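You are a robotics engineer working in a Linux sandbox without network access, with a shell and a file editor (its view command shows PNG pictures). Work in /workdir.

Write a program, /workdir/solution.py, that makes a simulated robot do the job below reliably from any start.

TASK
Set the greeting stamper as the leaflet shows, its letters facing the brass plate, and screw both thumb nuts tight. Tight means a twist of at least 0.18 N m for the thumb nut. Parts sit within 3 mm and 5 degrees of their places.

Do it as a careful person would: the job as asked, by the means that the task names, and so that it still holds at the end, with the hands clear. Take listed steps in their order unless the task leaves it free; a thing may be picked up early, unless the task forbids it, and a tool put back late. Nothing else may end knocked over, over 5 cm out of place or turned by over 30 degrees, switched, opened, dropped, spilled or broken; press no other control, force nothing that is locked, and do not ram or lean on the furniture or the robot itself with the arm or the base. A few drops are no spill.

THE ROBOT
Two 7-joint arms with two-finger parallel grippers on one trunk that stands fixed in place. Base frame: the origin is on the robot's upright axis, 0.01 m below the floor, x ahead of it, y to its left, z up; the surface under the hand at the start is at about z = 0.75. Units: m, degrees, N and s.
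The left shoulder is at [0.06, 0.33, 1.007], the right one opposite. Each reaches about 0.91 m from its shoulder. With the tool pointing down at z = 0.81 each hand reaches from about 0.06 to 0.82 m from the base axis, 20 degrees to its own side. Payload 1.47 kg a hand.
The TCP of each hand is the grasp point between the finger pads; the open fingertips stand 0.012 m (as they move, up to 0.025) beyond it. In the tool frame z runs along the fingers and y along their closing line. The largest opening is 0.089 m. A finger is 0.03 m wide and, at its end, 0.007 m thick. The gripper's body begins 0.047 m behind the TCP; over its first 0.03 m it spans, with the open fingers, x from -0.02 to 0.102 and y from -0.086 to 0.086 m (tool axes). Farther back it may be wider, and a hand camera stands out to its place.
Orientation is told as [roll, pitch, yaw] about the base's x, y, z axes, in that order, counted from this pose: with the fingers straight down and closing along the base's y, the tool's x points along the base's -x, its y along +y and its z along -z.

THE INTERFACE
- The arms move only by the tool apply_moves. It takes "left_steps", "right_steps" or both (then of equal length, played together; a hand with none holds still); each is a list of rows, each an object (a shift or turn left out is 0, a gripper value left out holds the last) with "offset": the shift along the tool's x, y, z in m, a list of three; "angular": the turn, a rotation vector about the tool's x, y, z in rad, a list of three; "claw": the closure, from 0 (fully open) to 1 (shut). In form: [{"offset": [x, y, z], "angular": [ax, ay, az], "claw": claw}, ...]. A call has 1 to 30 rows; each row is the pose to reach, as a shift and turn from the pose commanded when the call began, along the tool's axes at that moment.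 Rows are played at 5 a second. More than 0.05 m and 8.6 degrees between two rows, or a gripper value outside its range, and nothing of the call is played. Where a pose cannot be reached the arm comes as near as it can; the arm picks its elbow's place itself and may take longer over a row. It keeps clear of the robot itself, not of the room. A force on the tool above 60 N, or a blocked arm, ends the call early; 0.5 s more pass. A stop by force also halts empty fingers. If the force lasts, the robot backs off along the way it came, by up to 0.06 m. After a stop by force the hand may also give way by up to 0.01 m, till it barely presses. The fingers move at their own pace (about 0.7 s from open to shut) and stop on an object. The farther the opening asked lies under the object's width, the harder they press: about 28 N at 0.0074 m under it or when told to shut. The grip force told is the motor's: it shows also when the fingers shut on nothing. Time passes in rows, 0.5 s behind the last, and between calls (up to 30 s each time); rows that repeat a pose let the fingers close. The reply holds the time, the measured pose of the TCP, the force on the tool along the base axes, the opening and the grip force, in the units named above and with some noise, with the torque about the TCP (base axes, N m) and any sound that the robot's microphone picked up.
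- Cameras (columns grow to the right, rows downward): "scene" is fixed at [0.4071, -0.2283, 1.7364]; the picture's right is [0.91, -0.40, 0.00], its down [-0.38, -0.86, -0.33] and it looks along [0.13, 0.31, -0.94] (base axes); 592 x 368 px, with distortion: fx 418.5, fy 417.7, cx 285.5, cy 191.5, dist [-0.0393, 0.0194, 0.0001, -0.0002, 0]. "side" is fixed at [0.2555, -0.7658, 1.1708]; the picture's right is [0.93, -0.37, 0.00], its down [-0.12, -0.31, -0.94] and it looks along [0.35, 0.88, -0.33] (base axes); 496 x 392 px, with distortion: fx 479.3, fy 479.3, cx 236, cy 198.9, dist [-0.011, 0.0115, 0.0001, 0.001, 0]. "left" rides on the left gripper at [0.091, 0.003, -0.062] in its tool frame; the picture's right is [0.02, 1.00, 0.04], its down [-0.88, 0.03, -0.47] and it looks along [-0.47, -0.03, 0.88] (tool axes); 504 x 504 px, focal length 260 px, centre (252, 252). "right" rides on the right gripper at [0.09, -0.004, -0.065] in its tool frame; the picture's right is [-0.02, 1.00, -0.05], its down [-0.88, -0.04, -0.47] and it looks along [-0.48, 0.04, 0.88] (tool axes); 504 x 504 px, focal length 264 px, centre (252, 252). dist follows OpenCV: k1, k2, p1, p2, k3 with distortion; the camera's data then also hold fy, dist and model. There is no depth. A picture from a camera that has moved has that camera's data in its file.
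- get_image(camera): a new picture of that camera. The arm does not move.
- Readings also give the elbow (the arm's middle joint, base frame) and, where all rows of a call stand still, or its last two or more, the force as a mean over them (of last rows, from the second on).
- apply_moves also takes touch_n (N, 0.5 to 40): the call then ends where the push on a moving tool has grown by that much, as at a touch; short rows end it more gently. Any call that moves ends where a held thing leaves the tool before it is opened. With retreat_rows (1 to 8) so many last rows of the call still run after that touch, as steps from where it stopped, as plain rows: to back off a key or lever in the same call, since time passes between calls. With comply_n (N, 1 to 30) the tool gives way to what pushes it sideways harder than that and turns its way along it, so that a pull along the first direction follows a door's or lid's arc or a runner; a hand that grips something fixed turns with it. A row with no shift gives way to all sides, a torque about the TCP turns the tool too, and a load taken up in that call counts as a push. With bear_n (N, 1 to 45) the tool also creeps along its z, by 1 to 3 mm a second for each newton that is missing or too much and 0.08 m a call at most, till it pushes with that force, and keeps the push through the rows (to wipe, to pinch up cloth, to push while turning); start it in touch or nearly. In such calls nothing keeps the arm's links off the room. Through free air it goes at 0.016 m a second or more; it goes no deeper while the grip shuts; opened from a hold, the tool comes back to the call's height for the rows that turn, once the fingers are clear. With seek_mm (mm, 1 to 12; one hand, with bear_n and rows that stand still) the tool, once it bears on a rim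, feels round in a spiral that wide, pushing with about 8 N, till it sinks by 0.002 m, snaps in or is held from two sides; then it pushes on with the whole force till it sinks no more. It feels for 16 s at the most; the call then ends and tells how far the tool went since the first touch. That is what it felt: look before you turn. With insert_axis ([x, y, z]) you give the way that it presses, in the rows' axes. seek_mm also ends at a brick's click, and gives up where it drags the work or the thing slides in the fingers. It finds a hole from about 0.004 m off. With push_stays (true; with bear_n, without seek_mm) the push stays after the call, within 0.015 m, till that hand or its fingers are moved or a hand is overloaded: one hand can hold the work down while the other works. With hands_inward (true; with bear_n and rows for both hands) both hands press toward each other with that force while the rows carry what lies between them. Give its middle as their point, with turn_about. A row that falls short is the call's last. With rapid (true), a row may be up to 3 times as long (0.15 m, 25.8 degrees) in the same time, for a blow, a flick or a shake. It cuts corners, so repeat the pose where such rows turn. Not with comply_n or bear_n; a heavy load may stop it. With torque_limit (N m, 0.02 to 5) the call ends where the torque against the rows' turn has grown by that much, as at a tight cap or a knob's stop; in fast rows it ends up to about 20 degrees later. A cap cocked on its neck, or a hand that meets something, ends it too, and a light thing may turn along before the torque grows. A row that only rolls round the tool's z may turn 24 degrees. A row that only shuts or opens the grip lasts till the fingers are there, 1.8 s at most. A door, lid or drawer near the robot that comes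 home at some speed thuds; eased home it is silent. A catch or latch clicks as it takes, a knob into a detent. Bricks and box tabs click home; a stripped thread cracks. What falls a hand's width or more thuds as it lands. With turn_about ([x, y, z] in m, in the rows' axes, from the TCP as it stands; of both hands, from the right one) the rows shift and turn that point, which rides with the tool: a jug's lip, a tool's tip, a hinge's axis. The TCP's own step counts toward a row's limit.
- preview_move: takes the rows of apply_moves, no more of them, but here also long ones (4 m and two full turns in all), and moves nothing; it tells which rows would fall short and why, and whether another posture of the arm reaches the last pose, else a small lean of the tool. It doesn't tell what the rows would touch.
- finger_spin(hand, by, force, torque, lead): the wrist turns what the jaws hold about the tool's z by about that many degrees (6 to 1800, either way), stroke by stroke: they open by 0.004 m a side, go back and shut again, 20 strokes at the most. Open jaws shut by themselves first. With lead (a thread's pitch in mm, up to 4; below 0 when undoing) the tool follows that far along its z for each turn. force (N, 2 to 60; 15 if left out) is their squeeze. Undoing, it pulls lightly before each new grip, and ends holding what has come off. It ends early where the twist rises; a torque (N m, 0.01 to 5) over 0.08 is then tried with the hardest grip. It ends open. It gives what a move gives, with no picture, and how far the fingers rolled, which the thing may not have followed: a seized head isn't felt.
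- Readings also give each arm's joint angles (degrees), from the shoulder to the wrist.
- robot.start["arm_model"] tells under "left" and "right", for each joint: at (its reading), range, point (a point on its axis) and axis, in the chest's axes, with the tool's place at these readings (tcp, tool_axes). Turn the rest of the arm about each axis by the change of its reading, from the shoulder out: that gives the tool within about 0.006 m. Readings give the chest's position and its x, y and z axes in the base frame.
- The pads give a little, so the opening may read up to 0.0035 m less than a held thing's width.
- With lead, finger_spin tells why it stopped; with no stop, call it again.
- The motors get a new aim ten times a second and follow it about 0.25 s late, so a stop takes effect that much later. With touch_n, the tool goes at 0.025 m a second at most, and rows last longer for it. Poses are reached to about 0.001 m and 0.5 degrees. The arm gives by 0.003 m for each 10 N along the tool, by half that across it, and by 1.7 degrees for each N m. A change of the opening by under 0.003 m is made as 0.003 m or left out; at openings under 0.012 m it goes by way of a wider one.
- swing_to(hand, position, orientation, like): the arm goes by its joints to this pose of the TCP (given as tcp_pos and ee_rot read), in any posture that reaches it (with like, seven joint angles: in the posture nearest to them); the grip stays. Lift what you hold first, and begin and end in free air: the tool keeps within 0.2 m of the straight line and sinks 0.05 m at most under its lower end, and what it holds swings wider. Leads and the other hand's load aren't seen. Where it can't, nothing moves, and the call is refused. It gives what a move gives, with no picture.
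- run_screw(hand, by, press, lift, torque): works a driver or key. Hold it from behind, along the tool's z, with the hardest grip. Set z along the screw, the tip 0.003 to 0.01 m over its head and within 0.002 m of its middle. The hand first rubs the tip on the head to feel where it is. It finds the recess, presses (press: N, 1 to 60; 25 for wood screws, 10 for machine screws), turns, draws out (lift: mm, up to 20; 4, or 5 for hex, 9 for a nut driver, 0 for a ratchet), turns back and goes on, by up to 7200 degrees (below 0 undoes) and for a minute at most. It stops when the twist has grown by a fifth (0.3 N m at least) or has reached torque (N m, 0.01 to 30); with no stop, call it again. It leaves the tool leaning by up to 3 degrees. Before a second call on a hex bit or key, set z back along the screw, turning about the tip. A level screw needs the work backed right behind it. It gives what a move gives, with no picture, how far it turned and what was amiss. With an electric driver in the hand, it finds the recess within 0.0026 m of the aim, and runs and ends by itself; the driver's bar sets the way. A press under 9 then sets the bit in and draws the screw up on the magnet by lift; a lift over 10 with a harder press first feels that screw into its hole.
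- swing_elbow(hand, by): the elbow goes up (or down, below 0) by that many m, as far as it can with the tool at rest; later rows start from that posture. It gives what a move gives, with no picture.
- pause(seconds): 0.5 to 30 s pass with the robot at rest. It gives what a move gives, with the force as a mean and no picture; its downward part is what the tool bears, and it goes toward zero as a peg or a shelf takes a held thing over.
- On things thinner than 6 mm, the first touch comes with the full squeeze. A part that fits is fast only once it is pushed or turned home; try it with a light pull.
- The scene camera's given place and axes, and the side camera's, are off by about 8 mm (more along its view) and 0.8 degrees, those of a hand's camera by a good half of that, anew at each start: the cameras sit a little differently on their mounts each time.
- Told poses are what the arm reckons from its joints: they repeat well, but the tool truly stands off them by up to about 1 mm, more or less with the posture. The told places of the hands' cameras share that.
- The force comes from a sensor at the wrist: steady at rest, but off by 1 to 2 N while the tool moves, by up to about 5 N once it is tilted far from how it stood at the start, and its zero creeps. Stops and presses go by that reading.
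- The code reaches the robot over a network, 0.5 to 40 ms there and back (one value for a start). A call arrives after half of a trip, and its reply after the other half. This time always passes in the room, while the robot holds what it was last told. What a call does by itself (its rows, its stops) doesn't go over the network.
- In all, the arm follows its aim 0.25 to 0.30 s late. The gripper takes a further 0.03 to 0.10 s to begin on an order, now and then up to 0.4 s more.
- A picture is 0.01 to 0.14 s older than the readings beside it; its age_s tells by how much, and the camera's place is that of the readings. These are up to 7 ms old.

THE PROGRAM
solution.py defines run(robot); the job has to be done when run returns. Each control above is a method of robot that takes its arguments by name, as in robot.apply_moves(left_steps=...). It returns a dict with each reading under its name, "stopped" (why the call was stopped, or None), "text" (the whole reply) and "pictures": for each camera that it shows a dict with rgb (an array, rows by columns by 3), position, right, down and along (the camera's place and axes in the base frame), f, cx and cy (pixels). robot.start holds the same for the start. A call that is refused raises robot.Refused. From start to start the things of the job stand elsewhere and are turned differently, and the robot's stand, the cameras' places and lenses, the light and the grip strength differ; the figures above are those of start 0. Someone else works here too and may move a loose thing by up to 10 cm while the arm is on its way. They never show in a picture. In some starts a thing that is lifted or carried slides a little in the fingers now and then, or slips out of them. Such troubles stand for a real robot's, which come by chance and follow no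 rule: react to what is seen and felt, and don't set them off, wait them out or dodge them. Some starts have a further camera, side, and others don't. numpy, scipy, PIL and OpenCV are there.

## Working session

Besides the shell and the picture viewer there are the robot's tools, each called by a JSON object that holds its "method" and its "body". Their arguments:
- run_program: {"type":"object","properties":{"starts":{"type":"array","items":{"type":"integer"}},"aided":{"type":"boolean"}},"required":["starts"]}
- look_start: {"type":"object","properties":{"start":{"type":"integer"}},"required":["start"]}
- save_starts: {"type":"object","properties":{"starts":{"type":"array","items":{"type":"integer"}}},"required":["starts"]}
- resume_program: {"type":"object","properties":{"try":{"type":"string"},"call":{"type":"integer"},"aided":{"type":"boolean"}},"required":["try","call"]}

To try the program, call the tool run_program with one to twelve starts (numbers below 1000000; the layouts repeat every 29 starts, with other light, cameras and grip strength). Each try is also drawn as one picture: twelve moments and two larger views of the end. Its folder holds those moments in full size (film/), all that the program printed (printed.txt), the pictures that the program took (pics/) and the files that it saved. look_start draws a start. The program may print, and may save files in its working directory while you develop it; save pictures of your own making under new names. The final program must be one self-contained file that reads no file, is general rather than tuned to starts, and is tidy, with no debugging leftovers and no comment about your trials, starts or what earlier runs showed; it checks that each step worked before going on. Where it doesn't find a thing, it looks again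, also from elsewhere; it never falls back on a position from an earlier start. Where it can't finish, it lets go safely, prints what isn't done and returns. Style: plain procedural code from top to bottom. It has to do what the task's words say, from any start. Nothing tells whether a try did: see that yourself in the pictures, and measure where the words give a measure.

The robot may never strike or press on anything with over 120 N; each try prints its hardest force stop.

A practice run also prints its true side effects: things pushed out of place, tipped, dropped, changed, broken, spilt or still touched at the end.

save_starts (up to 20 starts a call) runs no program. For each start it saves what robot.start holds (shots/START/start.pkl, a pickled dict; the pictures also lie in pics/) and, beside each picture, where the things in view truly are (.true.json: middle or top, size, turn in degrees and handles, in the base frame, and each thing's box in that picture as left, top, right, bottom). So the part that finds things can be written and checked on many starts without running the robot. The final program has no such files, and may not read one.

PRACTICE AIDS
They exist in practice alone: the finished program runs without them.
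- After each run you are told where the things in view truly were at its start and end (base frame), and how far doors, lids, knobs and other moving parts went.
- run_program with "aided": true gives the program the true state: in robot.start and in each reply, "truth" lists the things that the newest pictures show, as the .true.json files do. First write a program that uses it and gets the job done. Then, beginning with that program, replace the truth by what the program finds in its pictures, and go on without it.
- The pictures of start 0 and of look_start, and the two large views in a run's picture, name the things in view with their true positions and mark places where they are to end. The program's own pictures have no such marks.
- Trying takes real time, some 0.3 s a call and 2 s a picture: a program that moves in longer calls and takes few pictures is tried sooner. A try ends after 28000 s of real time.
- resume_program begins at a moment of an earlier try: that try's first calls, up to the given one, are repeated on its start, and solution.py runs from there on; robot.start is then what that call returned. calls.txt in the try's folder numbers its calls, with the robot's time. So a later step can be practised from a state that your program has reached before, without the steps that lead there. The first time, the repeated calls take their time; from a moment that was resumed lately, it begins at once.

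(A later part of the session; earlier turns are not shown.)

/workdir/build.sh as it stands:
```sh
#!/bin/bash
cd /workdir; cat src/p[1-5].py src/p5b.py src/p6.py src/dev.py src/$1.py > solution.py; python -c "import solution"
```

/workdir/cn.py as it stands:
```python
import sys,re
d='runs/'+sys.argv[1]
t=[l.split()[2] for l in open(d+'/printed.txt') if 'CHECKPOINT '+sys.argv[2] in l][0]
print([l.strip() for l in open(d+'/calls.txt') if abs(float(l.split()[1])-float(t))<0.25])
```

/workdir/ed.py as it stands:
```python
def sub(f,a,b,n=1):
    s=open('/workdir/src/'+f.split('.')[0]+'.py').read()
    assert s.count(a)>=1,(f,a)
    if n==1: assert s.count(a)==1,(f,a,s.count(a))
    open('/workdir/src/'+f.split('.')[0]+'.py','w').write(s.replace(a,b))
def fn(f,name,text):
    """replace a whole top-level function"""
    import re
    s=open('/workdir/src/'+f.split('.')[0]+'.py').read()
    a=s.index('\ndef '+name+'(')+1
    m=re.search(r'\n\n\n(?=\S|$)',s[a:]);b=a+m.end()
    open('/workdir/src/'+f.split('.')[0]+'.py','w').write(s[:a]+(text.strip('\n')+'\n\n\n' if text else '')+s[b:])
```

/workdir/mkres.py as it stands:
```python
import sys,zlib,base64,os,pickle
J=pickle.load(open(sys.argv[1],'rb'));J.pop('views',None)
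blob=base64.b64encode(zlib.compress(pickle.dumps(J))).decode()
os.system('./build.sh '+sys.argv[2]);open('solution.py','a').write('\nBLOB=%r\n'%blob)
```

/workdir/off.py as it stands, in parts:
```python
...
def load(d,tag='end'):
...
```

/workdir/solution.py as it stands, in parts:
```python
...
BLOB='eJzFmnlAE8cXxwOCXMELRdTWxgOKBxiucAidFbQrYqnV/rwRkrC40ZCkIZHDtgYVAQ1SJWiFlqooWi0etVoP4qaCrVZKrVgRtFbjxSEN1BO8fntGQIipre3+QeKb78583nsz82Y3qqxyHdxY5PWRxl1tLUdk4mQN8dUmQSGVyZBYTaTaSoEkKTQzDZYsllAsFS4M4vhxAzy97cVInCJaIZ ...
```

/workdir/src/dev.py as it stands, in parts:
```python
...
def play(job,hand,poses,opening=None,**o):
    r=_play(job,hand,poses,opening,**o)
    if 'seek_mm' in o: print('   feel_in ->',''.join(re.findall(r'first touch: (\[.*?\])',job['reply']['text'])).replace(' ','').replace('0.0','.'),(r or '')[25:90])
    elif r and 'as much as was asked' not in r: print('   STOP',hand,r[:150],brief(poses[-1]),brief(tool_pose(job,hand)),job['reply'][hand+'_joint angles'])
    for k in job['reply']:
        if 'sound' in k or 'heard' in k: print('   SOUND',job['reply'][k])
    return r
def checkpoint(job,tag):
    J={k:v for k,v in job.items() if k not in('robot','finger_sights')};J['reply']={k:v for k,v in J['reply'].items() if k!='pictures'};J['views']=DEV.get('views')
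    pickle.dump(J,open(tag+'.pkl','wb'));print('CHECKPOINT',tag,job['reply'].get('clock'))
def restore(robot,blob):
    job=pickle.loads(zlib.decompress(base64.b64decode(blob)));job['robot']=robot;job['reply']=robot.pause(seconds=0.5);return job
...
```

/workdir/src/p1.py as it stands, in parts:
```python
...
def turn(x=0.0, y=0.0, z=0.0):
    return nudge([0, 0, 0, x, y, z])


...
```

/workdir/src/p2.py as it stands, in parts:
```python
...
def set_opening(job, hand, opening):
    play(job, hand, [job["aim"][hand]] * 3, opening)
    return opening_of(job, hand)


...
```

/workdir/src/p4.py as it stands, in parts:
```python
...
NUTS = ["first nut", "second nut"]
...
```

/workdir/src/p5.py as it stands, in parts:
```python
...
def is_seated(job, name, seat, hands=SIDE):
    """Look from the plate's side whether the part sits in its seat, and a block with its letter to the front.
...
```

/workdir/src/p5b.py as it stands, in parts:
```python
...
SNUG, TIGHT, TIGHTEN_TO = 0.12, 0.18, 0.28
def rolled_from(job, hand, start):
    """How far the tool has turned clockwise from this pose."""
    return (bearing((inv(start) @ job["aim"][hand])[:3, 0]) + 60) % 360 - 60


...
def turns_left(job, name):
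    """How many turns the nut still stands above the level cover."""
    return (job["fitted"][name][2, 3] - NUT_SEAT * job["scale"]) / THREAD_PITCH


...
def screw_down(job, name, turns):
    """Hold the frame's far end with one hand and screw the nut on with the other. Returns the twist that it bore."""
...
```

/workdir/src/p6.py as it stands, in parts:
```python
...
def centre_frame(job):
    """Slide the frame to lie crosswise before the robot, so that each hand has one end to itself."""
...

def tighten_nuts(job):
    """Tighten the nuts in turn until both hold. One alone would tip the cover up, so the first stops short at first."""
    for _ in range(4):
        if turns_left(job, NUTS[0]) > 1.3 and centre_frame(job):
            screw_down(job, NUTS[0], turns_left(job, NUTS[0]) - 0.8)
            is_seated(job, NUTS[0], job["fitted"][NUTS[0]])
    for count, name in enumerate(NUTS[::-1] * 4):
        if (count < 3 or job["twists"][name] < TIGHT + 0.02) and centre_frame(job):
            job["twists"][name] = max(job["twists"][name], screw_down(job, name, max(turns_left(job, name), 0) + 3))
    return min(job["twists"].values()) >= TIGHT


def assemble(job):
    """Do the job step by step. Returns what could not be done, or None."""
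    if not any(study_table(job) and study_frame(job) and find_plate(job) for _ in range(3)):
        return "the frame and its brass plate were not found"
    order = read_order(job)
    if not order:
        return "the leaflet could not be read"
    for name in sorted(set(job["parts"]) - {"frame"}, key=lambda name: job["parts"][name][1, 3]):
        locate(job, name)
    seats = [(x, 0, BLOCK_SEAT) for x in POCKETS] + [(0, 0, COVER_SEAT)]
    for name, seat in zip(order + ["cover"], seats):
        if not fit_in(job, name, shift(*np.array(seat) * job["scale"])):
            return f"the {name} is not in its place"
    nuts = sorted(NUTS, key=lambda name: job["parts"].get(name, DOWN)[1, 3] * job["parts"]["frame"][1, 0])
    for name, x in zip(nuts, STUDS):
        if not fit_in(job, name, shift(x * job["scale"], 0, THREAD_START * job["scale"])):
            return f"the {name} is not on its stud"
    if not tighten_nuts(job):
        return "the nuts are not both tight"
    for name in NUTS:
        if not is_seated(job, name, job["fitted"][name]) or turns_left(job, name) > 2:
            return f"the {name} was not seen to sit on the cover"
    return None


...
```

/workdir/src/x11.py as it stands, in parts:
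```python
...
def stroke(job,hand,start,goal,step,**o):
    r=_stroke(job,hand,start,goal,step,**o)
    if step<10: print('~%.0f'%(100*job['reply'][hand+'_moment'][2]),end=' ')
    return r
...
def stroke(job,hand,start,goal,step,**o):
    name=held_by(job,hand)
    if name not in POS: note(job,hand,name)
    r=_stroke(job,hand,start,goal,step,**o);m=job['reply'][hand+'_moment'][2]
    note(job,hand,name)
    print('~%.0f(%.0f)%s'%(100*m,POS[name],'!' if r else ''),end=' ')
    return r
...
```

{"method": "resume_program", "body": {"try": "035_start16", "call": 291, "aided": true}}

```text
start 16: the program ran to its end; ended at 1346 s after 581 calls; force stops 0; side effects: gs nut1 was turned back after it was tightened; picture: runs/048_start16/film.png
truly, at the start (base frame, m): stamper frame middle [0.59, 0.154, 0.763], turned 112.0 degrees; red type block middle [0.682, 0.414, 0.753], turned -14.0 degrees; orange type block middle [0.457, 0.053, 0.743], turned 13.0 degrees; green type block middle [0.518, 0.138, 0.753], turned 155.0 degrees; purple type block middle [0.528, -0.186, 0.753], turned 11.0 degrees; blue type block middle [0.572, 0.421, 0.753], turned -41.0 degrees; stamper cover middle [0.684, 0.212, 0.766], turned 93.0 degrees; thumb nut middle [0.755, -0.017, 0.744], turned 52.0 degrees; thumb nut middle [0.628, -0.126, 0.744], turned -10.0 degrees; stamper parts board middle [0.645, 0.158, 0.735], turned -90.0 degrees
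truly, at the end (base frame, m): stamper frame middle [0.6, -0.001, 0.763], turned 90.0 degrees; red type block middle [0.599, -0.049, 0.755], turned 90.0 degrees; orange type block middle [0.599, -0.025, 0.755], turned 90.0 degrees; green type block middle [0.6, -0.001, 0.755], turned 90.0 degrees; purple type block middle [0.599, 0.024, 0.755], turned 90.0 degrees; blue type block middle [0.599, 0.048, 0.755], turned 90.0 degrees; stamper cover middle [0.599, 0.0, 0.8], turned 90.0 degrees; thumb nut middle [0.599, 0.079, 0.787], turned -149.0 degrees; thumb nut middle [0.6, -0.08, 0.79], turned -162.0 degrees; stamper parts board middle [0.645, 0.158, 0.735], turned -90.0 degrees; stamper leaflet middle [0.91, 0.125, 0.865], turned -89.0 degrees; painted t-shirt middle [0.597, 0.729, 0.764], its own corners (two of the hem, then the upper outer ends) [[0.677, 0.734, 0.734], [0.604, 0.725, 0.733], [0.548, 0.827, 0.733], [0.653, 0.652, 0.733]], the middle of its top edge [0.514, 0.751, 0.737], 20% lying open
-> True  (first nut <-0.2 -0.1 30.0 v-0.0,0.0 y124.8>) w25.9
# right 60: 8(-62) 18(-62) 17(-61) 4(-61) 21(-60) 11(-60)
# right at 1784
# right at 1909
# right 130: 14(-71) 20(-69) 10(-69) 14(-69) 16(-68) 15(-67) 20(-65) 7(-65) 14(-65) 12(-64) 22(-64) 18(-63) 9(-63)
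# right at 981
1266 screw_down first nut ((60 10) (1780 0) (1920 0) (130 10) (980 0)) -> 0  
1275   fit_part (view22) frame -> (<598.5 -0.3 738.1 ^-0.0,0.0 y90.2> 0.78)  
1280   creep right <598.8 -93.6 769.6 v45.0,0.1 y-89.8> -> 0.29  <599.1 -93.7 769.6 v44.9,0.2 y-89.9>[1.7, 1.2, 0.1]
1282  pick right frame -> True  (frame <44.0 0.0 88.4 v0.0,-45.0 y180.0>) w46.8
1290   fit_part (view23) second nut -> (<599.0 79.1 780.9 ^-0.0,-0.0 y90.2> 0.92)  
1296   creep left <599.0 79.1 810.8 v-0.0,-0.0 y-65.0> -> 0.69  <599.1 79.2 810.1 v-0.1,0.2 y-65.1>[-0.6, -0.3, -0.2]
1297  pick left second nut -> True  (second nut <0.2 -0.1 30.4 v-0.0,0.0 y-155.2>) w25.9
# left at 2047
# left 130: 20(68) 10(68) 21(68) 13(69) 21(69) 17(69) 12(69) 20(70) 12(70) 28(71) 14(71) 15(71) 16(72)
1346 screw_down second nut ((1920 0) (130 10)) -> 0  
.                                                                                                                                                                                                                                                                                                                                                                                                                                                                                                                                                                                                                                                                                                                                                                                                                                                                                                                                                                                                                                                                                                                                                                                                                                                                                                                                                                                                                                                        .
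```

```bash
cd /workdir && ls runs | tail -1; grep -E '^#' runs/$(ls runs | tail -1)/printed.txt | cut -c1-300
```

```text
048_start16
# left at 1921
# left 130: 0(-49) 1(-39) 0(-29) 0(-19) 1(-9) 1(1) 0(11) 0(21) 1(31) -2(41) 0(51) 2(61) 5(71)
# right at 1912
# right 130: 3(-69) 21(-68) 10(-67) 15(-67) 13(-66) 11(-66) 19(-65) 5(-65) 19(-65) 12(-64) 21(-64) 12(-63) 7(-62)
# left at 2050
# right 60: 8(-62) 18(-62) 17(-61) 4(-61) 21(-60) 11(-60)
# right at 1784
# right at 1909
# right 130: 14(-71) 20(-69) 10(-69) 14(-69) 16(-68) 15(-67) 20(-65) 7(-65) 14(-65) 12(-64) 22(-64) 18(-63) 9(-63)
# right at 981
# left at 2047
# left 130: 20(68) 10(68) 21(68) 13(69) 21(69) 17(69) 12(69) 20(70) 12(70) 28(71) 14(71) 15(71) 16(72)
```

```bash
cd /workdir
cp src/x13.py src/x14.py; cat >> src/x14.py <<'E'
N=2380
T=[(N-20,0),(40,8)]
SCRIPT=[(0,T+[(N-100,0)]+T+[(N-500,0)]+T+[(N-300,0)]),(1,T+[(N-100,0)]+T+[(N-900,0)]),(0,T+[(N-300,0)]),(1,T)]
E
python mkres.py runs/035_start12/second.pkl x14
```

```text
(no output)
```

{"method": "resume_program", "body": {"try": "035_start12", "call": 351, "aided": true}}

```text
start 12: the program ran to its end; ended at 1577 s after 623 calls; force stops 0; side effects: gs nut0 was turned back after it was tightened; picture: runs/049_start12/film.png
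truly, at the start (base frame, m): stamper frame middle [0.664, 0.066, 0.774], turned 71.0 degrees; red type block middle [0.544, -0.186, 0.764], turned 32.0 degrees; purple type block middle [0.506, 0.216, 0.757], turned -109.0 degrees; green type block middle [0.768, 0.205, 0.764], turned -92.0 degrees; blue type block middle [0.51, 0.045, 0.757], turned -76.0 degrees; orange type block middle [0.568, -0.256, 0.764], turned 90.0 degrees; stamper cover middle [0.765, -0.042, 0.777], turned -41.0 degrees; thumb nut middle [0.656, -0.159, 0.755], turned 89.0 degrees; thumb nut middle [0.647, -0.259, 0.755], turned -166.0 degrees; stamper parts board middle [0.692, -0.005, 0.746], turned -90.0 degrees
truly, at the end (base frame, m): stamper frame middle [0.599, 0.001, 0.774], turned 90.0 degrees; red type block middle [0.599, -0.049, 0.766], turned 90.0 degrees; purple type block middle [0.599, -0.024, 0.766], turned 90.0 degrees; green type block middle [0.599, 0.001, 0.766], turned 90.0 degrees; blue type block middle [0.599, 0.025, 0.766], turned 90.0 degrees; orange type block middle [0.599, 0.05, 0.766], turned 90.0 degrees; stamper cover middle [0.598, 0.001, 0.81], turned -90.0 degrees; thumb nut middle [0.599, 0.081, 0.799], turned 99.0 degrees; thumb nut middle [0.598, -0.08, 0.798], turned -11.0 degrees; stamper parts board middle [0.692, -0.005, 0.746], turned -90.0 degrees; stamper leaflet middle [0.96, -0.003, 0.875], turned -90.0 degrees

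1402   fit_part (view19) first nut -> (<599.0 80.5 792.8 ^-0.0,-0.0 y90.0> 0.85)  
1407   creep left <599.0 80.5 822.7 v-0.0,-0.0 y-64.9> -> 0.65  <599.0 81.2 822.7 v-0.0,0.1 y-65.1>[-0.3, 0.5, 0.1]
1408  pick left first nut -> True  (first nut <-0.6 0.1 30.1 v-0.0,0.0 y-154.9>) w26.4
# left at 2361
# left 40: 3(-11) 4(-3) 9(5) 18(13) 13(17)
# left at 2080
1476 screw_down first nut ((2360 0) (40 8) (2080 0)) -> 0  
1486   fit_part (view20) frame -> (<598.8 2.5 749.4 ^-0.0,-0.0 y90.0> 0.89)  
1491   creep left <598.8 96.2 780.8 v-45.0,0.0 y90.0> -> 0.53  <599.1 96.6 780.6 v-44.8,-0.0 y89.9>[0.3, 0.4, -0.5]
1492  pick left frame -> True  (frame <44.6 0.1 88.5 v-0.0,-45.0 y0.0>) w47.3
1497   fit_part (view21) second nut -> (<598.6 -79.1 794.8 ^0.0,-0.0 y90.0> 0.77)  
1502   creep right <598.6 -79.1 824.8 v0.0,-0.0 y-144.8> -> 0.67  <599.3 -79.1 824.7 v0.0,0.1 y-144.8>[-0.2, 0.0, -0.6]
1504  pick right second nut -> True  (second nut <-0.6 0.1 30.0 v-0.0,0.0 y125.2>) w26.4
# right at 2359
# right 40: 0(-13) 0(-5) -1(3) 0(11) -2(19)
1577 screw_down second nut ((2360 0) (40 8)) -> 0  
.                                                                                                                                                                                                                                                                                                                                                                                                                                                                                                                                                                                                                                                                                                                                                                                                                                                                                                                                                                                                                                                                                                                                                                                                                                                                                                                                                       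                                                                                                 .
```

```bash
cd /workdir && ls runs | tail -1; grep -E '^#' runs/$(ls runs | tail -1)/printed.txt | grep -v "at 236"| cut -c1-300
```

```text
049_start12
# left 40: 1(-12) 1(-4) 0(4) 1(12) -1(20)
# left at 2279
# left 40: 1(-11) 2(-4) 2(4) 0(12) 1(20)
# left at 1880
# left 40: 2(-11) 0(-3) 1(5) 2(13) 2(21)
# left at 2080
# right 40: 0(-12) 0(-4) 0(4) -1(12) 1(20)
# right at 2280
# right 40: 0(-11) -1(-4) 2(4) 1(12) 1(20)
# right at 1480
# left 40: 3(-11) 4(-3) 9(5) 18(13) 13(17)
# left at 2080
# right at 2359
# right 40: 0(-13) 0(-5) -1(3) 0(11) -2(19)
```

```bash
cd /workdir
for s in 10 12 15 16 20 26; do echo $s $(grep -E "is_seated (first|second) nut" runs/035_start$s/printed.txt | tail -2 | awk '{print $3,$5,$7}') $(grep -E "fit_part .* frame" runs/035_start$s/printed.txt | tail -1| awk '{print $10}'); done; python - <<'E'
import json
for s in (10,12,15,16,20,26):
    d=json.load(open(f'/workdir/shots/{s}/pics/000_scene.true.json'))['things']
    print(s,[(t['name'][-5:],t['size'],t['centre'][:2]) for t in d if t['name'] in('thumb nut',)],[t['size'] for t in d if t['name'] in('stamper frame','stamper cover')])
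E
for s in 10 15 20 26; do grep -m2 -E "examine (first|second) nut" runs/035_start$s/printed.txt | awk '{print $3,$5,$6}' | tr '\n' ' '; echo; done
```

```text
10 first <-74.9 40.4 second <74.9 40.4 y-90.0>
12 first <79.6 43.0 second <-79.6 43.0 y89.7>
15 first <-74.2 40.1 second <74.2 40.1 y-90.3>
16 first <-79.1 42.7 second <79.1 42.7 y90.8>
20 first <72.9 39.4 second <-72.9 39.3 y-90.0>
26 first <73.9 39.9 second <-73.9 39.9 y-90.1>
10 [('b nut', [0.025, 0.025, 0.013], [0.664, 0.057]), ('b nut', [0.025, 0.025, 0.013], [0.759, -0.239])] [[0.182, 0.044, 0.048], [0.182, 0.029, 0.054]]
12 [('b nut', [0.027, 0.027, 0.013], [0.656, -0.159]), ('b nut', [0.027, 0.027, 0.013], [0.647, -0.259])] [[0.193, 0.047, 0.051], [0.193, 0.031, 0.058]]
15 [('b nut', [0.025, 0.025, 0.012], [0.709, -0.08]), ('b nut', [0.025, 0.025, 0.012], [0.711, -0.386])] [[0.179, 0.044, 0.048], [0.179, 0.029, 0.053]]
16 [('b nut', [0.026, 0.026, 0.013], [0.755, -0.017]), ('b nut', [0.026, 0.026, 0.013], [0.628, -0.126])] [[0.191, 0.047, 0.051], [0.191, 0.03, 0.057]]
20 [('b nut', [0.024, 0.024, 0.012], [0.69, -0.043]), ('b nut', [0.024, 0.024, 0.012], [0.611, -0.166])] [[0.176, 0.043, 0.047], [0.176, 0.028, 0.052]]
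26 [('b nut', [0.025, 0.025, 0.012], [0.762, -0.024]), ('b nut', [0.025, 0.025, 0.012], [0.84, -0.131])] [[0.178, 0.044, 0.047], [0.178, 0.028, 0.053]]
second <760.0 -240.0 first <664.0 56.0 
second <710.0 -384.0 first <708.0 -78.0 
first <610.0 -166.0 second <688.0 -46.0 
first <836.0 -132.0 second <756.0 -24.0 
```

```bash
cd /workdir
cat > src/x15.py <<'E'
def spin_nut(job,hand,name,turns):
    start=job['aim'][hand]
    for step in (3,6,12,20):
        s='# %s step %d:'%(hand,step)
        for grip,limits in ((40,(.03,.06,.1)),(0,(.2,.24,.28,.32,.36,.42,.5))):
            for lim in limits:
                set_opening(job,hand,40)
                play(job,hand,[start@turn(z=a) for a in np.linspace(rolled_from(job,hand,start),0,9)])
                set_opening(job,hand,grip)
                r=stroke(job,hand,start,min(140,step*25),step,torque_limit=lim)
                s+=' %.2f:%s'%(lim,'S%.0f'%rolled_from(job,hand,start) if r else 'no')
                if not r: break
            s+=' |'
        print(s)
    return 0
def run(robot):
    job=restore(robot,BLOB)
    screw_down(job,NUTS[1],0)
    screw_down(job,NUTS[0],0)
    print('.'+' '*1400+'.')
E
python mkres.py runs/035_start16/end.pkl x15
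```

```text
(no output)
```

{"method": "resume_program", "body": {"try": "035_start16", "call": 769, "aided": true}}

```text
start 16: the program ran to its end; ended at 1680 s after 170 calls; force stops 0; side effects: none; picture: runs/050_start16/film.png
truly, at the start (base frame, m): stamper frame middle [0.59, 0.154, 0.763], turned 112.0 degrees; red type block middle [0.682, 0.414, 0.753], turned -14.0 degrees; orange type block middle [0.457, 0.053, 0.743], turned 13.0 degrees; green type block middle [0.518, 0.138, 0.753], turned 155.0 degrees; purple type block middle [0.528, -0.186, 0.753], turned 11.0 degrees; blue type block middle [0.572, 0.421, 0.753], turned -41.0 degrees; stamper cover middle [0.684, 0.212, 0.766], turned 93.0 degrees; thumb nut middle [0.755, -0.017, 0.744], turned 52.0 degrees; thumb nut middle [0.628, -0.126, 0.744], turned -10.0 degrees; stamper parts board middle [0.645, 0.158, 0.735], turned -90.0 degrees
truly, at the end (base frame, m): stamper frame middle [0.598, -0.001, 0.763], turned 90.0 degrees; red type block middle [0.598, -0.049, 0.755], turned 90.0 degrees; orange type block middle [0.598, -0.025, 0.755], turned 90.0 degrees; green type block middle [0.599, 0.0, 0.755], turned 90.0 degrees; purple type block middle [0.599, 0.024, 0.755], turned 90.0 degrees; blue type block middle [0.598, 0.048, 0.755], turned 90.0 degrees; stamper cover middle [0.598, -0.001, 0.799], turned 90.0 degrees; thumb nut middle [0.599, 0.079, 0.787], turned -65.0 degrees; thumb nut middle [0.598, -0.08, 0.787], turned -81.0 degrees; stamper parts board middle [0.645, 0.158, 0.735], turned -90.0 degrees; stamper leaflet middle [0.91, 0.125, 0.865], turned -89.0 degrees
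ht stopped in row 4 (right hand): the torque grew by the amount asked; the commanded pose is now the measured one <598.5 -79.8 808.7 v-0.0,-0.0 y74.9> <598.8 -80.1 810.2 v0.1,0.1 y-163.4> [18.0, 34.3, 8.1, 96.4, -5.8, 49.8, 11.9]
   STOP right stopped in row 5 (right hand): the torque grew by the amount asked; the commanded pose is now the measured one <598.5 -79.8 808.7 v-0.0,-0.0 y74.9> <599.3 -80.1 809.8 v0.1,0.0 y-165.6> [18.4, 34.4, 7.6, 96.4, -5.4, 49.6, 13.9]
   STOP right stopped in row 6 (right hand): the torque grew by the amount asked; the commanded pose is now the measured one <598.5 -79.8 808.7 v-0.0,-0.0 y74.9> <598.5 -80.0 809.8 v-0.2,0.0 y173.7> [22.1, 34.1, 3.5, 96.4, -2.8, 49.7, 33.1]
# right step 12: 0.03:no | 0.20:S18 0.24:S20 0.28:S41 0.32:no |
   STOP right stopped in row 7 (right hand): the torque grew by the amount asked; the commanded pose is now the measured one <598.5 -79.8 808.7 v-0.0,-0.0 y74.9> <599.3 -81.1 808.8 v0.0,0.1 y122.5> [30.2, 34.3, -6.5, 96.4, 4.9, 49.6, 79.2]
# right step 20: 0.03:S92 0.06:no | 0.20:no |
1680 screw_down first nut 0 -> 0  
.                                                                                                                                                                                                                                                                                                                                                                                                                                                                                                                                                                                                                                                                                                                                                                                                                                                                                                                                                                                                                                                                                                                                                                                                                                                                                                                                                      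                                                                                                  .
```

```bash
cd /workdir && ls runs | tail -1; grep -E '^#' runs/$(ls runs | tail -1)/printed.txt | cut -c1-300
```

```text
050_start16
# left step 3: 0.03:no | 0.20:S10 0.24:S12 0.28:S15 0.32:no |
# left step 6: 0.03:no | 0.20:S10 0.24:S14 0.28:no |
# left step 12: 0.03:no | 0.20:S9 0.24:no |
# left step 20: 0.03:no | 0.20:S11 0.24:no |
# right step 3: 0.03:no | 0.20:S17 0.24:S19 0.28:no |
# right step 6: 0.03:no | 0.20:no |
# right step 12: 0.03:no | 0.20:S18 0.24:S20 0.28:S41 0.32:no |
# right step 20: 0.03:S92 0.06:no | 0.20:no |
```

```bash
cd /workdir
for s in 10 15 20 26; do echo == $s; sed -n '/CHECKPOINT cover/,/CHECKPOINT nuts/p' runs/035_start$s/printed.txt | grep -E -B3 -A2 "insert .* True" | grep -E "nut ->|creep" | tail -6 | cut -c1-140; sed -n '/CHECKPOINT nuts/,$p' runs/035_start$s/printed.txt | grep -E "nut -> \(<" | awk '{printf "%s %s; ", $4,$9}'; echo; done
```

```text
== 10
 562   creep left <631.5 -37.7 836.6 v0.1,0.2 y61.0> -> 1.60  <631.8 -37.9 838.2 v0.1,0.0 y61.0>[-0.3, 0.6, 2.8]
 603   creep left <565.8 -0.7 822.0 v-0.0,-0.0 y-73.9> -> 1.25  <565.8 -0.3 823.2 v-0.1,-0.2 y-74.1>[-0.9, 1.1, 2.6]
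 615   fit_part (view65) first nut -> (<565.9 -1.7 795.1 ^-0.1,0.1 y91.0> 0.81)  
 647   creep right <698.1 -75.1 822.2 v0.0,0.0 y-149.0> -> 1.13  <698.2 -75.6 823.2 v0.2,0.1 y-149.0>[-0.2, -0.8, 2.1]
 658   fit_part (view69) second nut -> (<698.0 -76.2 795.3 ^0.2,-0.1 y-149.4> 0.76)  
first 795.2; first 791.5; second 795.8; first 791.3; second 790.8; first 789.9; second 790.0; 
== 15
 745   creep left <596.8 -108.7 825.4 v-1.0,-9.9 y174.6> -> 1.37  <597.0 -109.1 826.7 v-1.1,-9.9 y174.5>[-0.2, 0.8, 2.0]
 812   creep right <606.0 -34.1 811.2 v-0.0,0.0 y-145.1> -> 1.23  <605.9 -33.8 812.4 v-0.1,0.2 y-145.1>[-0.3, -0.5, 2.5]
 831   fit_part (view89) first nut -> (<606.0 -33.8 782.1 ^0.2,0.0 y4.0> 0.87)  
 879   creep right <589.9 -181.3 809.6 v0.0,-0.0 y-151.0> -> 1.23  <589.7 -181.4 810.8 v0.2,0.1 y-151.1>[-1.2, -0.7, 2.0]
 898   fit_part (view96) second nut -> (<589.8 -180.8 782.3 ^0.2,0.2 y-46.1> 0.81)  
first 782.2; first 779.2; second 782.7; first 778.6; second 777.8; first 778.0; second 778.0; 
== 20
 570   creep left <581.0 108.2 823.8 v1.3,-9.9 y-171.7> -> 1.04  <581.4 108.3 824.8 v1.2,-9.9 y-171.8>[0.5, 0.8, 1.9]
 679   creep left <573.8 181.2 810.3 v-0.0,-0.0 y-52.1> -> 1.15  <573.7 181.6 811.4 v-0.1,-0.2 y-52.1>[0.8, 1.1, 1.2]
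 693   fit_part (view72) second nut -> (<574.0 181.6 781.9 ^0.1,0.0 y-112.2> 0.76)  
 731   creep right <594.5 37.0 810.4 v-0.0,0.0 y-131.9> -> 0.66  <594.3 36.9 811.0 v0.1,-0.1 y-131.7>[-0.7, -0.1, 1.4]
 750   fit_part (view76) first nut -> (<594.2 37.2 782.8 ^0.1,0.1 y-12.8> 0.84)  
first 782.1; first 779.1; second 782.1; first 778.9; second 778.2; first 778.6; second 777.1; 
== 26
 638   creep left <638.0 138.0 827.8 v0.0,0.1 y-144.8> -> 1.29  <638.3 137.9 829.0 v-0.1,0.0 y-144.9>[-0.6, 1.1, 2.7]
 734   creep left <595.1 199.2 813.5 v-0.0,0.0 y-54.5> -> 1.02  <595.4 199.7 814.4 v-0.1,0.0 y-54.6>[0.6, 0.4, -0.1]
 749   fit_part (view78) second nut -> (<594.1 199.3 784.8 ^0.1,0.0 y-24.0> 0.72)  
 833   creep left <680.6 79.7 813.7 v-0.0,-0.0 y-59.0> -> 0.44  <680.8 79.6 814.1 v0.1,-0.0 y-59.1>[0.9, 0.0, 0.1]
 847   fit_part (view85) first nut -> (<679.9 78.8 784.9 ^0.0,0.0 y-44.3> 0.73)  
first 785.0; first 781.3; second 784.5; first 781.4; second 780.4; first 780.9; second 781.0; 
```

```bash
cd /workdir && python - <<'E'
from ed import *
fn('p6','tighten_nuts','''def tighten_nuts(job, nuts):
    """Tighten the nuts in turn until both hold. One alone would tip the cover up, so the other is run down near it first."""
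    for _ in range(4):
        if turns_left(job, nuts[0]) > 1.7 and centre_frame(job):
            screw_down(job, nuts[0], turns_left(job, nuts[0]) - 1.1)
            is_seated(job, nuts[0], job["fitted"][nuts[0]])
    for count, name in enumerate(nuts[::-1] * 4):
        if (count < 4 or job["twists"][name] < TIGHT + 0.02) and centre_frame(job):
            job["twists"][name] = max(job["twists"][name], screw_down(job, name, max(turns_left(job, name), 0) + 3))
    return min(job["twists"].values()) >= TIGHT
''')
sub('p6','if not tighten_nuts(job):','if not tighten_nuts(job, nuts):')
for f in ('x2','x3','x10'):
    sub(f,"def tighten_nuts(job):\n    checkpoint(job,'nuts');return _tn(job)","def tighten_nuts(job,nuts):\n    checkpoint(job,'nuts');return _tn(job,sorted(nuts,key=lambda n:job['fitted'][n][0,3]))")
E
sed -n '/^def tighten_nuts/,/^def assemble/p' src/p6.py; python cn.py 035_start10 first; python mkres.py runs/035_start10/first.pkl x10
```

```text
def tighten_nuts(job, nuts):
    """Tighten the nuts in turn until both hold. One alone would tip the cover up, so the other is run down near it first."""
    for _ in range(4):
        if turns_left(job, nuts[0]) > 1.7 and centre_frame(job):
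            screw_down(job, nuts[0], turns_left(job, nuts[0]) - 1.1)
            is_seated(job, nuts[0], job["fitted"][nuts[0]])
    for count, name in enumerate(nuts[::-1] * 4):
        if (count < 4 or job["twists"][name] < TIGHT + 0.02) and centre_frame(job):
            job["twists"][name] = max(job["twists"][name], screw_down(job, name, max(turns_left(job, name), 0) + 3))
    return min(job["twists"].values()) >= TIGHT


def assemble(job):
['301 569.1 s pause', '302 569.1 s get_image']
```

{"method": "resume_program", "body": {"try": "035_start10", "call": 302, "aided": true}}

```text
start 10: the program ran to its end; ended at 1458 s after 782 calls; force stops 0; side effects: none; picture: runs/051_start10/film.png
truly, at the start (base frame, m): stamper frame middle [0.673, -0.045, 0.773], turned -29.0 degrees; red type block middle [0.71, 0.323, 0.763], turned -78.0 degrees; purple type block middle [0.613, 0.221, 0.763], turned 5.0 degrees; green type block middle [0.552, -0.051, 0.763], turned 73.0 degrees; blue type block middle [0.496, 0.03, 0.758], turned 29.0 degrees; orange type block middle [0.497, -0.162, 0.758], turned -89.0 degrees; stamper cover middle [0.739, 0.182, 0.776], turned -57.0 degrees; thumb nut middle [0.664, 0.057, 0.755], turned -85.0 degrees; thumb nut middle [0.759, -0.239, 0.755], turned 59.0 degrees; stamper parts board middle [0.678, 0.056, 0.746], turned -83.0 degrees
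truly, at the end (base frame, m): stamper frame middle [0.6, 0.0, 0.773], turned -89.0 degrees; red type block middle [0.599, 0.046, 0.765], turned -89.0 degrees; purple type block middle [0.599, 0.023, 0.765], turned -89.0 degrees; green type block middle [0.6, 0.0, 0.765], turned -89.0 degrees; blue type block middle [0.6, -0.023, 0.765], turned -89.0 degrees; orange type block middle [0.6, -0.047, 0.765], turned -89.0 degrees; stamper cover middle [0.6, 0.0, 0.807], turned 91.0 degrees; thumb nut middle [0.599, 0.075, 0.795], turned -44.0 degrees; thumb nut middle [0.6, -0.076, 0.795], turned -161.0 degrees; painted t-shirt middle [0.567, 0.618, 0.775], its own corners (two of the hem, then the upper outer ends) [[0.645, 0.632, 0.744], [0.575, 0.615, 0.744], [0.507, 0.709, 0.744], [0.631, 0.548, 0.744]], the middle of its top edge [0.482, 0.63, 0.748], 20% lying open
8 75.7 820.2 v0.1,0.2 y-65.5>[0.1, 0.4, 0.4]
1366  pick left first nut -> True  (first nut <0.0 0.1 29.6 v-0.0,0.0 y24.5>) w25.2
~9(1939) ~13(1939) ~19(1939) ~9(1939) ~13(1939) ~26(1939) ~7(1939) ~20(1939) ~19(1939) ~14(1939) ~15(1939) ~15(1939) ~13(1939) ~20(1939) ~10(1939) ~12(1940) ~26(1940) ~8(1940) ~20(1940) ~22(1939) ~12(1939) ~17(1939) ~13(1939) ~12(1939) ~21(1939) ~10(1939) 1416  spin_nut left first nut 3.00 -> 0.27  
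1434 screw_down first nut 3.00 -> 0.27  
1443  fit_part (view22) frame -> (<599.0 0.6 750.5 ^-0.0,0.0 y-89.4> 0.84)  
1443  fit_part (view22) first nut -> (<598.2 75.4 790.2 ^0.1,0.1 y-89.4> 0.75)  
1443 is_seated first nut <-74.9 0.0 40.4 ^-0.0,0.0 y0.0> -> True  
1453  fit_part (view23) frame -> (<600.0 -1.2 750.3 ^-0.0,0.0 y-89.4> 0.85)  
1453  fit_part (view23) second nut -> (<600.8 -76.1 789.7 ^0.1,0.0 y-89.4> 0.76)  
1453 is_seated second nut <74.9 0.0 40.4 ^-0.0,0.0 y0.0> -> True  
The stamper is set. The nuts bore 0.29 and 0.24 N m.
CHECKPOINT end 1458.0
```

```bash
cd /workdir && ls runs | tail -1; grep -E 'spin_nut' runs/$(ls runs | tail -1)/printed.txt | sed 's/~//g' | rev | cut -c1-520 | rev
```

```text
051_start10
bash: rev: command not found
bash: rev: command not found
```

```bash
cd /workdir && grep -E 'spin_nut' runs/051_start10/printed.txt | sed 's/~//g' | python -c "
import sys
for l in sys.stdin: print(l[-480:].strip())"
```

```text
1(285) 1(299) 0(435) 1(449) -2(585) 1(599) 1(734) 0(749) 1(885) 1(898) -2(1035) -1(1049) -1(1185) -1(1199) -1(1249) 1(1263)  791  spin_nut left first nut 3.10 -> 0.02
6(1925) 13(1927) 17(1930) 9(1931) 12(1934) 11(1935) 10(1936) 20(1938) 11(1939) 19(1940) 15(1941) 15(1943) 15(1943) 12(1944) 17(1945) 17(1946) 10(1947) 16(1947) 10(1948) 22(1949) 13(1949) 14(1950) 21(1950) 11(1951) 21(1951) 22(1952) 18(1952) 24(1953) 8(1953) 17(1953) 20(1954) 15(1955) 20(1955) 17(1956) 17(1956) 20(1957) 13(1957) 21(1958) 22(1958) 12(1959) 18(1959) 16(1959) 19(1960) 19(1960) 15(1960) 23(1961) 13(1961) 20(1962) 1084  spin_nut right second nut 6.72 -> 0.22 [2s]
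4(1399) 3(1412) 1(1426) 3(1440) 3(1454) 4(1468) 6(1482) 5(1496) 4(1510) 5(1524) 6(1538) 3(1551) 5(1566) 4(1579) 3(1593) 5(1607) 4(1621) 7(1635) 7(1649) 5(1663) 7(1676) 3(1690) 11(1704) 13(1717) 10(1731) 10(1745) 9(1759) 10(1773) 11(1787) 12(1801) 13(1815) 12(1829) 16(1843) 14(1856) 12(1870) 11(1875) 16(1888) 12(1902) 18(1915) 21(1929) 27(1940) 1216  spin_nut left first nut 4.09 -> 0.29
18(1961) 21(1961) 15(1961) 23(1961) 15(1961) 19(1961) 15(1961) 15(1961) 25(1961) 10(1961) 14(1961) 21(1961) 22(1961) 19(1961) 22(1961) 15(1961) 21(1961) 16(1961) 14(1961) 21(1961) 10(1961) 16(1961) 20(1961) 21(1961) 16(1961) 21(1961) 14(1961) 21(1961) 17(1961) 1316  spin_nut right second nut 3.00 -> 0.24
9(1939) 13(1939) 19(1939) 9(1939) 13(1939) 26(1939) 7(1939) 20(1939) 19(1939) 14(1939) 15(1939) 15(1939) 13(1939) 20(1939) 10(1939) 12(1940) 26(1940) 8(1940) 20(1940) 22(1939) 12(1939) 17(1939) 13(1939) 12(1939) 21(1939) 10(1939) 1416  spin_nut left first nut 3.00 -> 0.27
```

```bash
cd /workdir; rm -rf src_bak5; cp -r src src_bak5; ./build.sh x2; du -sh runs; df -h /workdir | tail -1
```

```text
2.3G	runs
/dev/vda        252G  3.8G   78G   5% /
```

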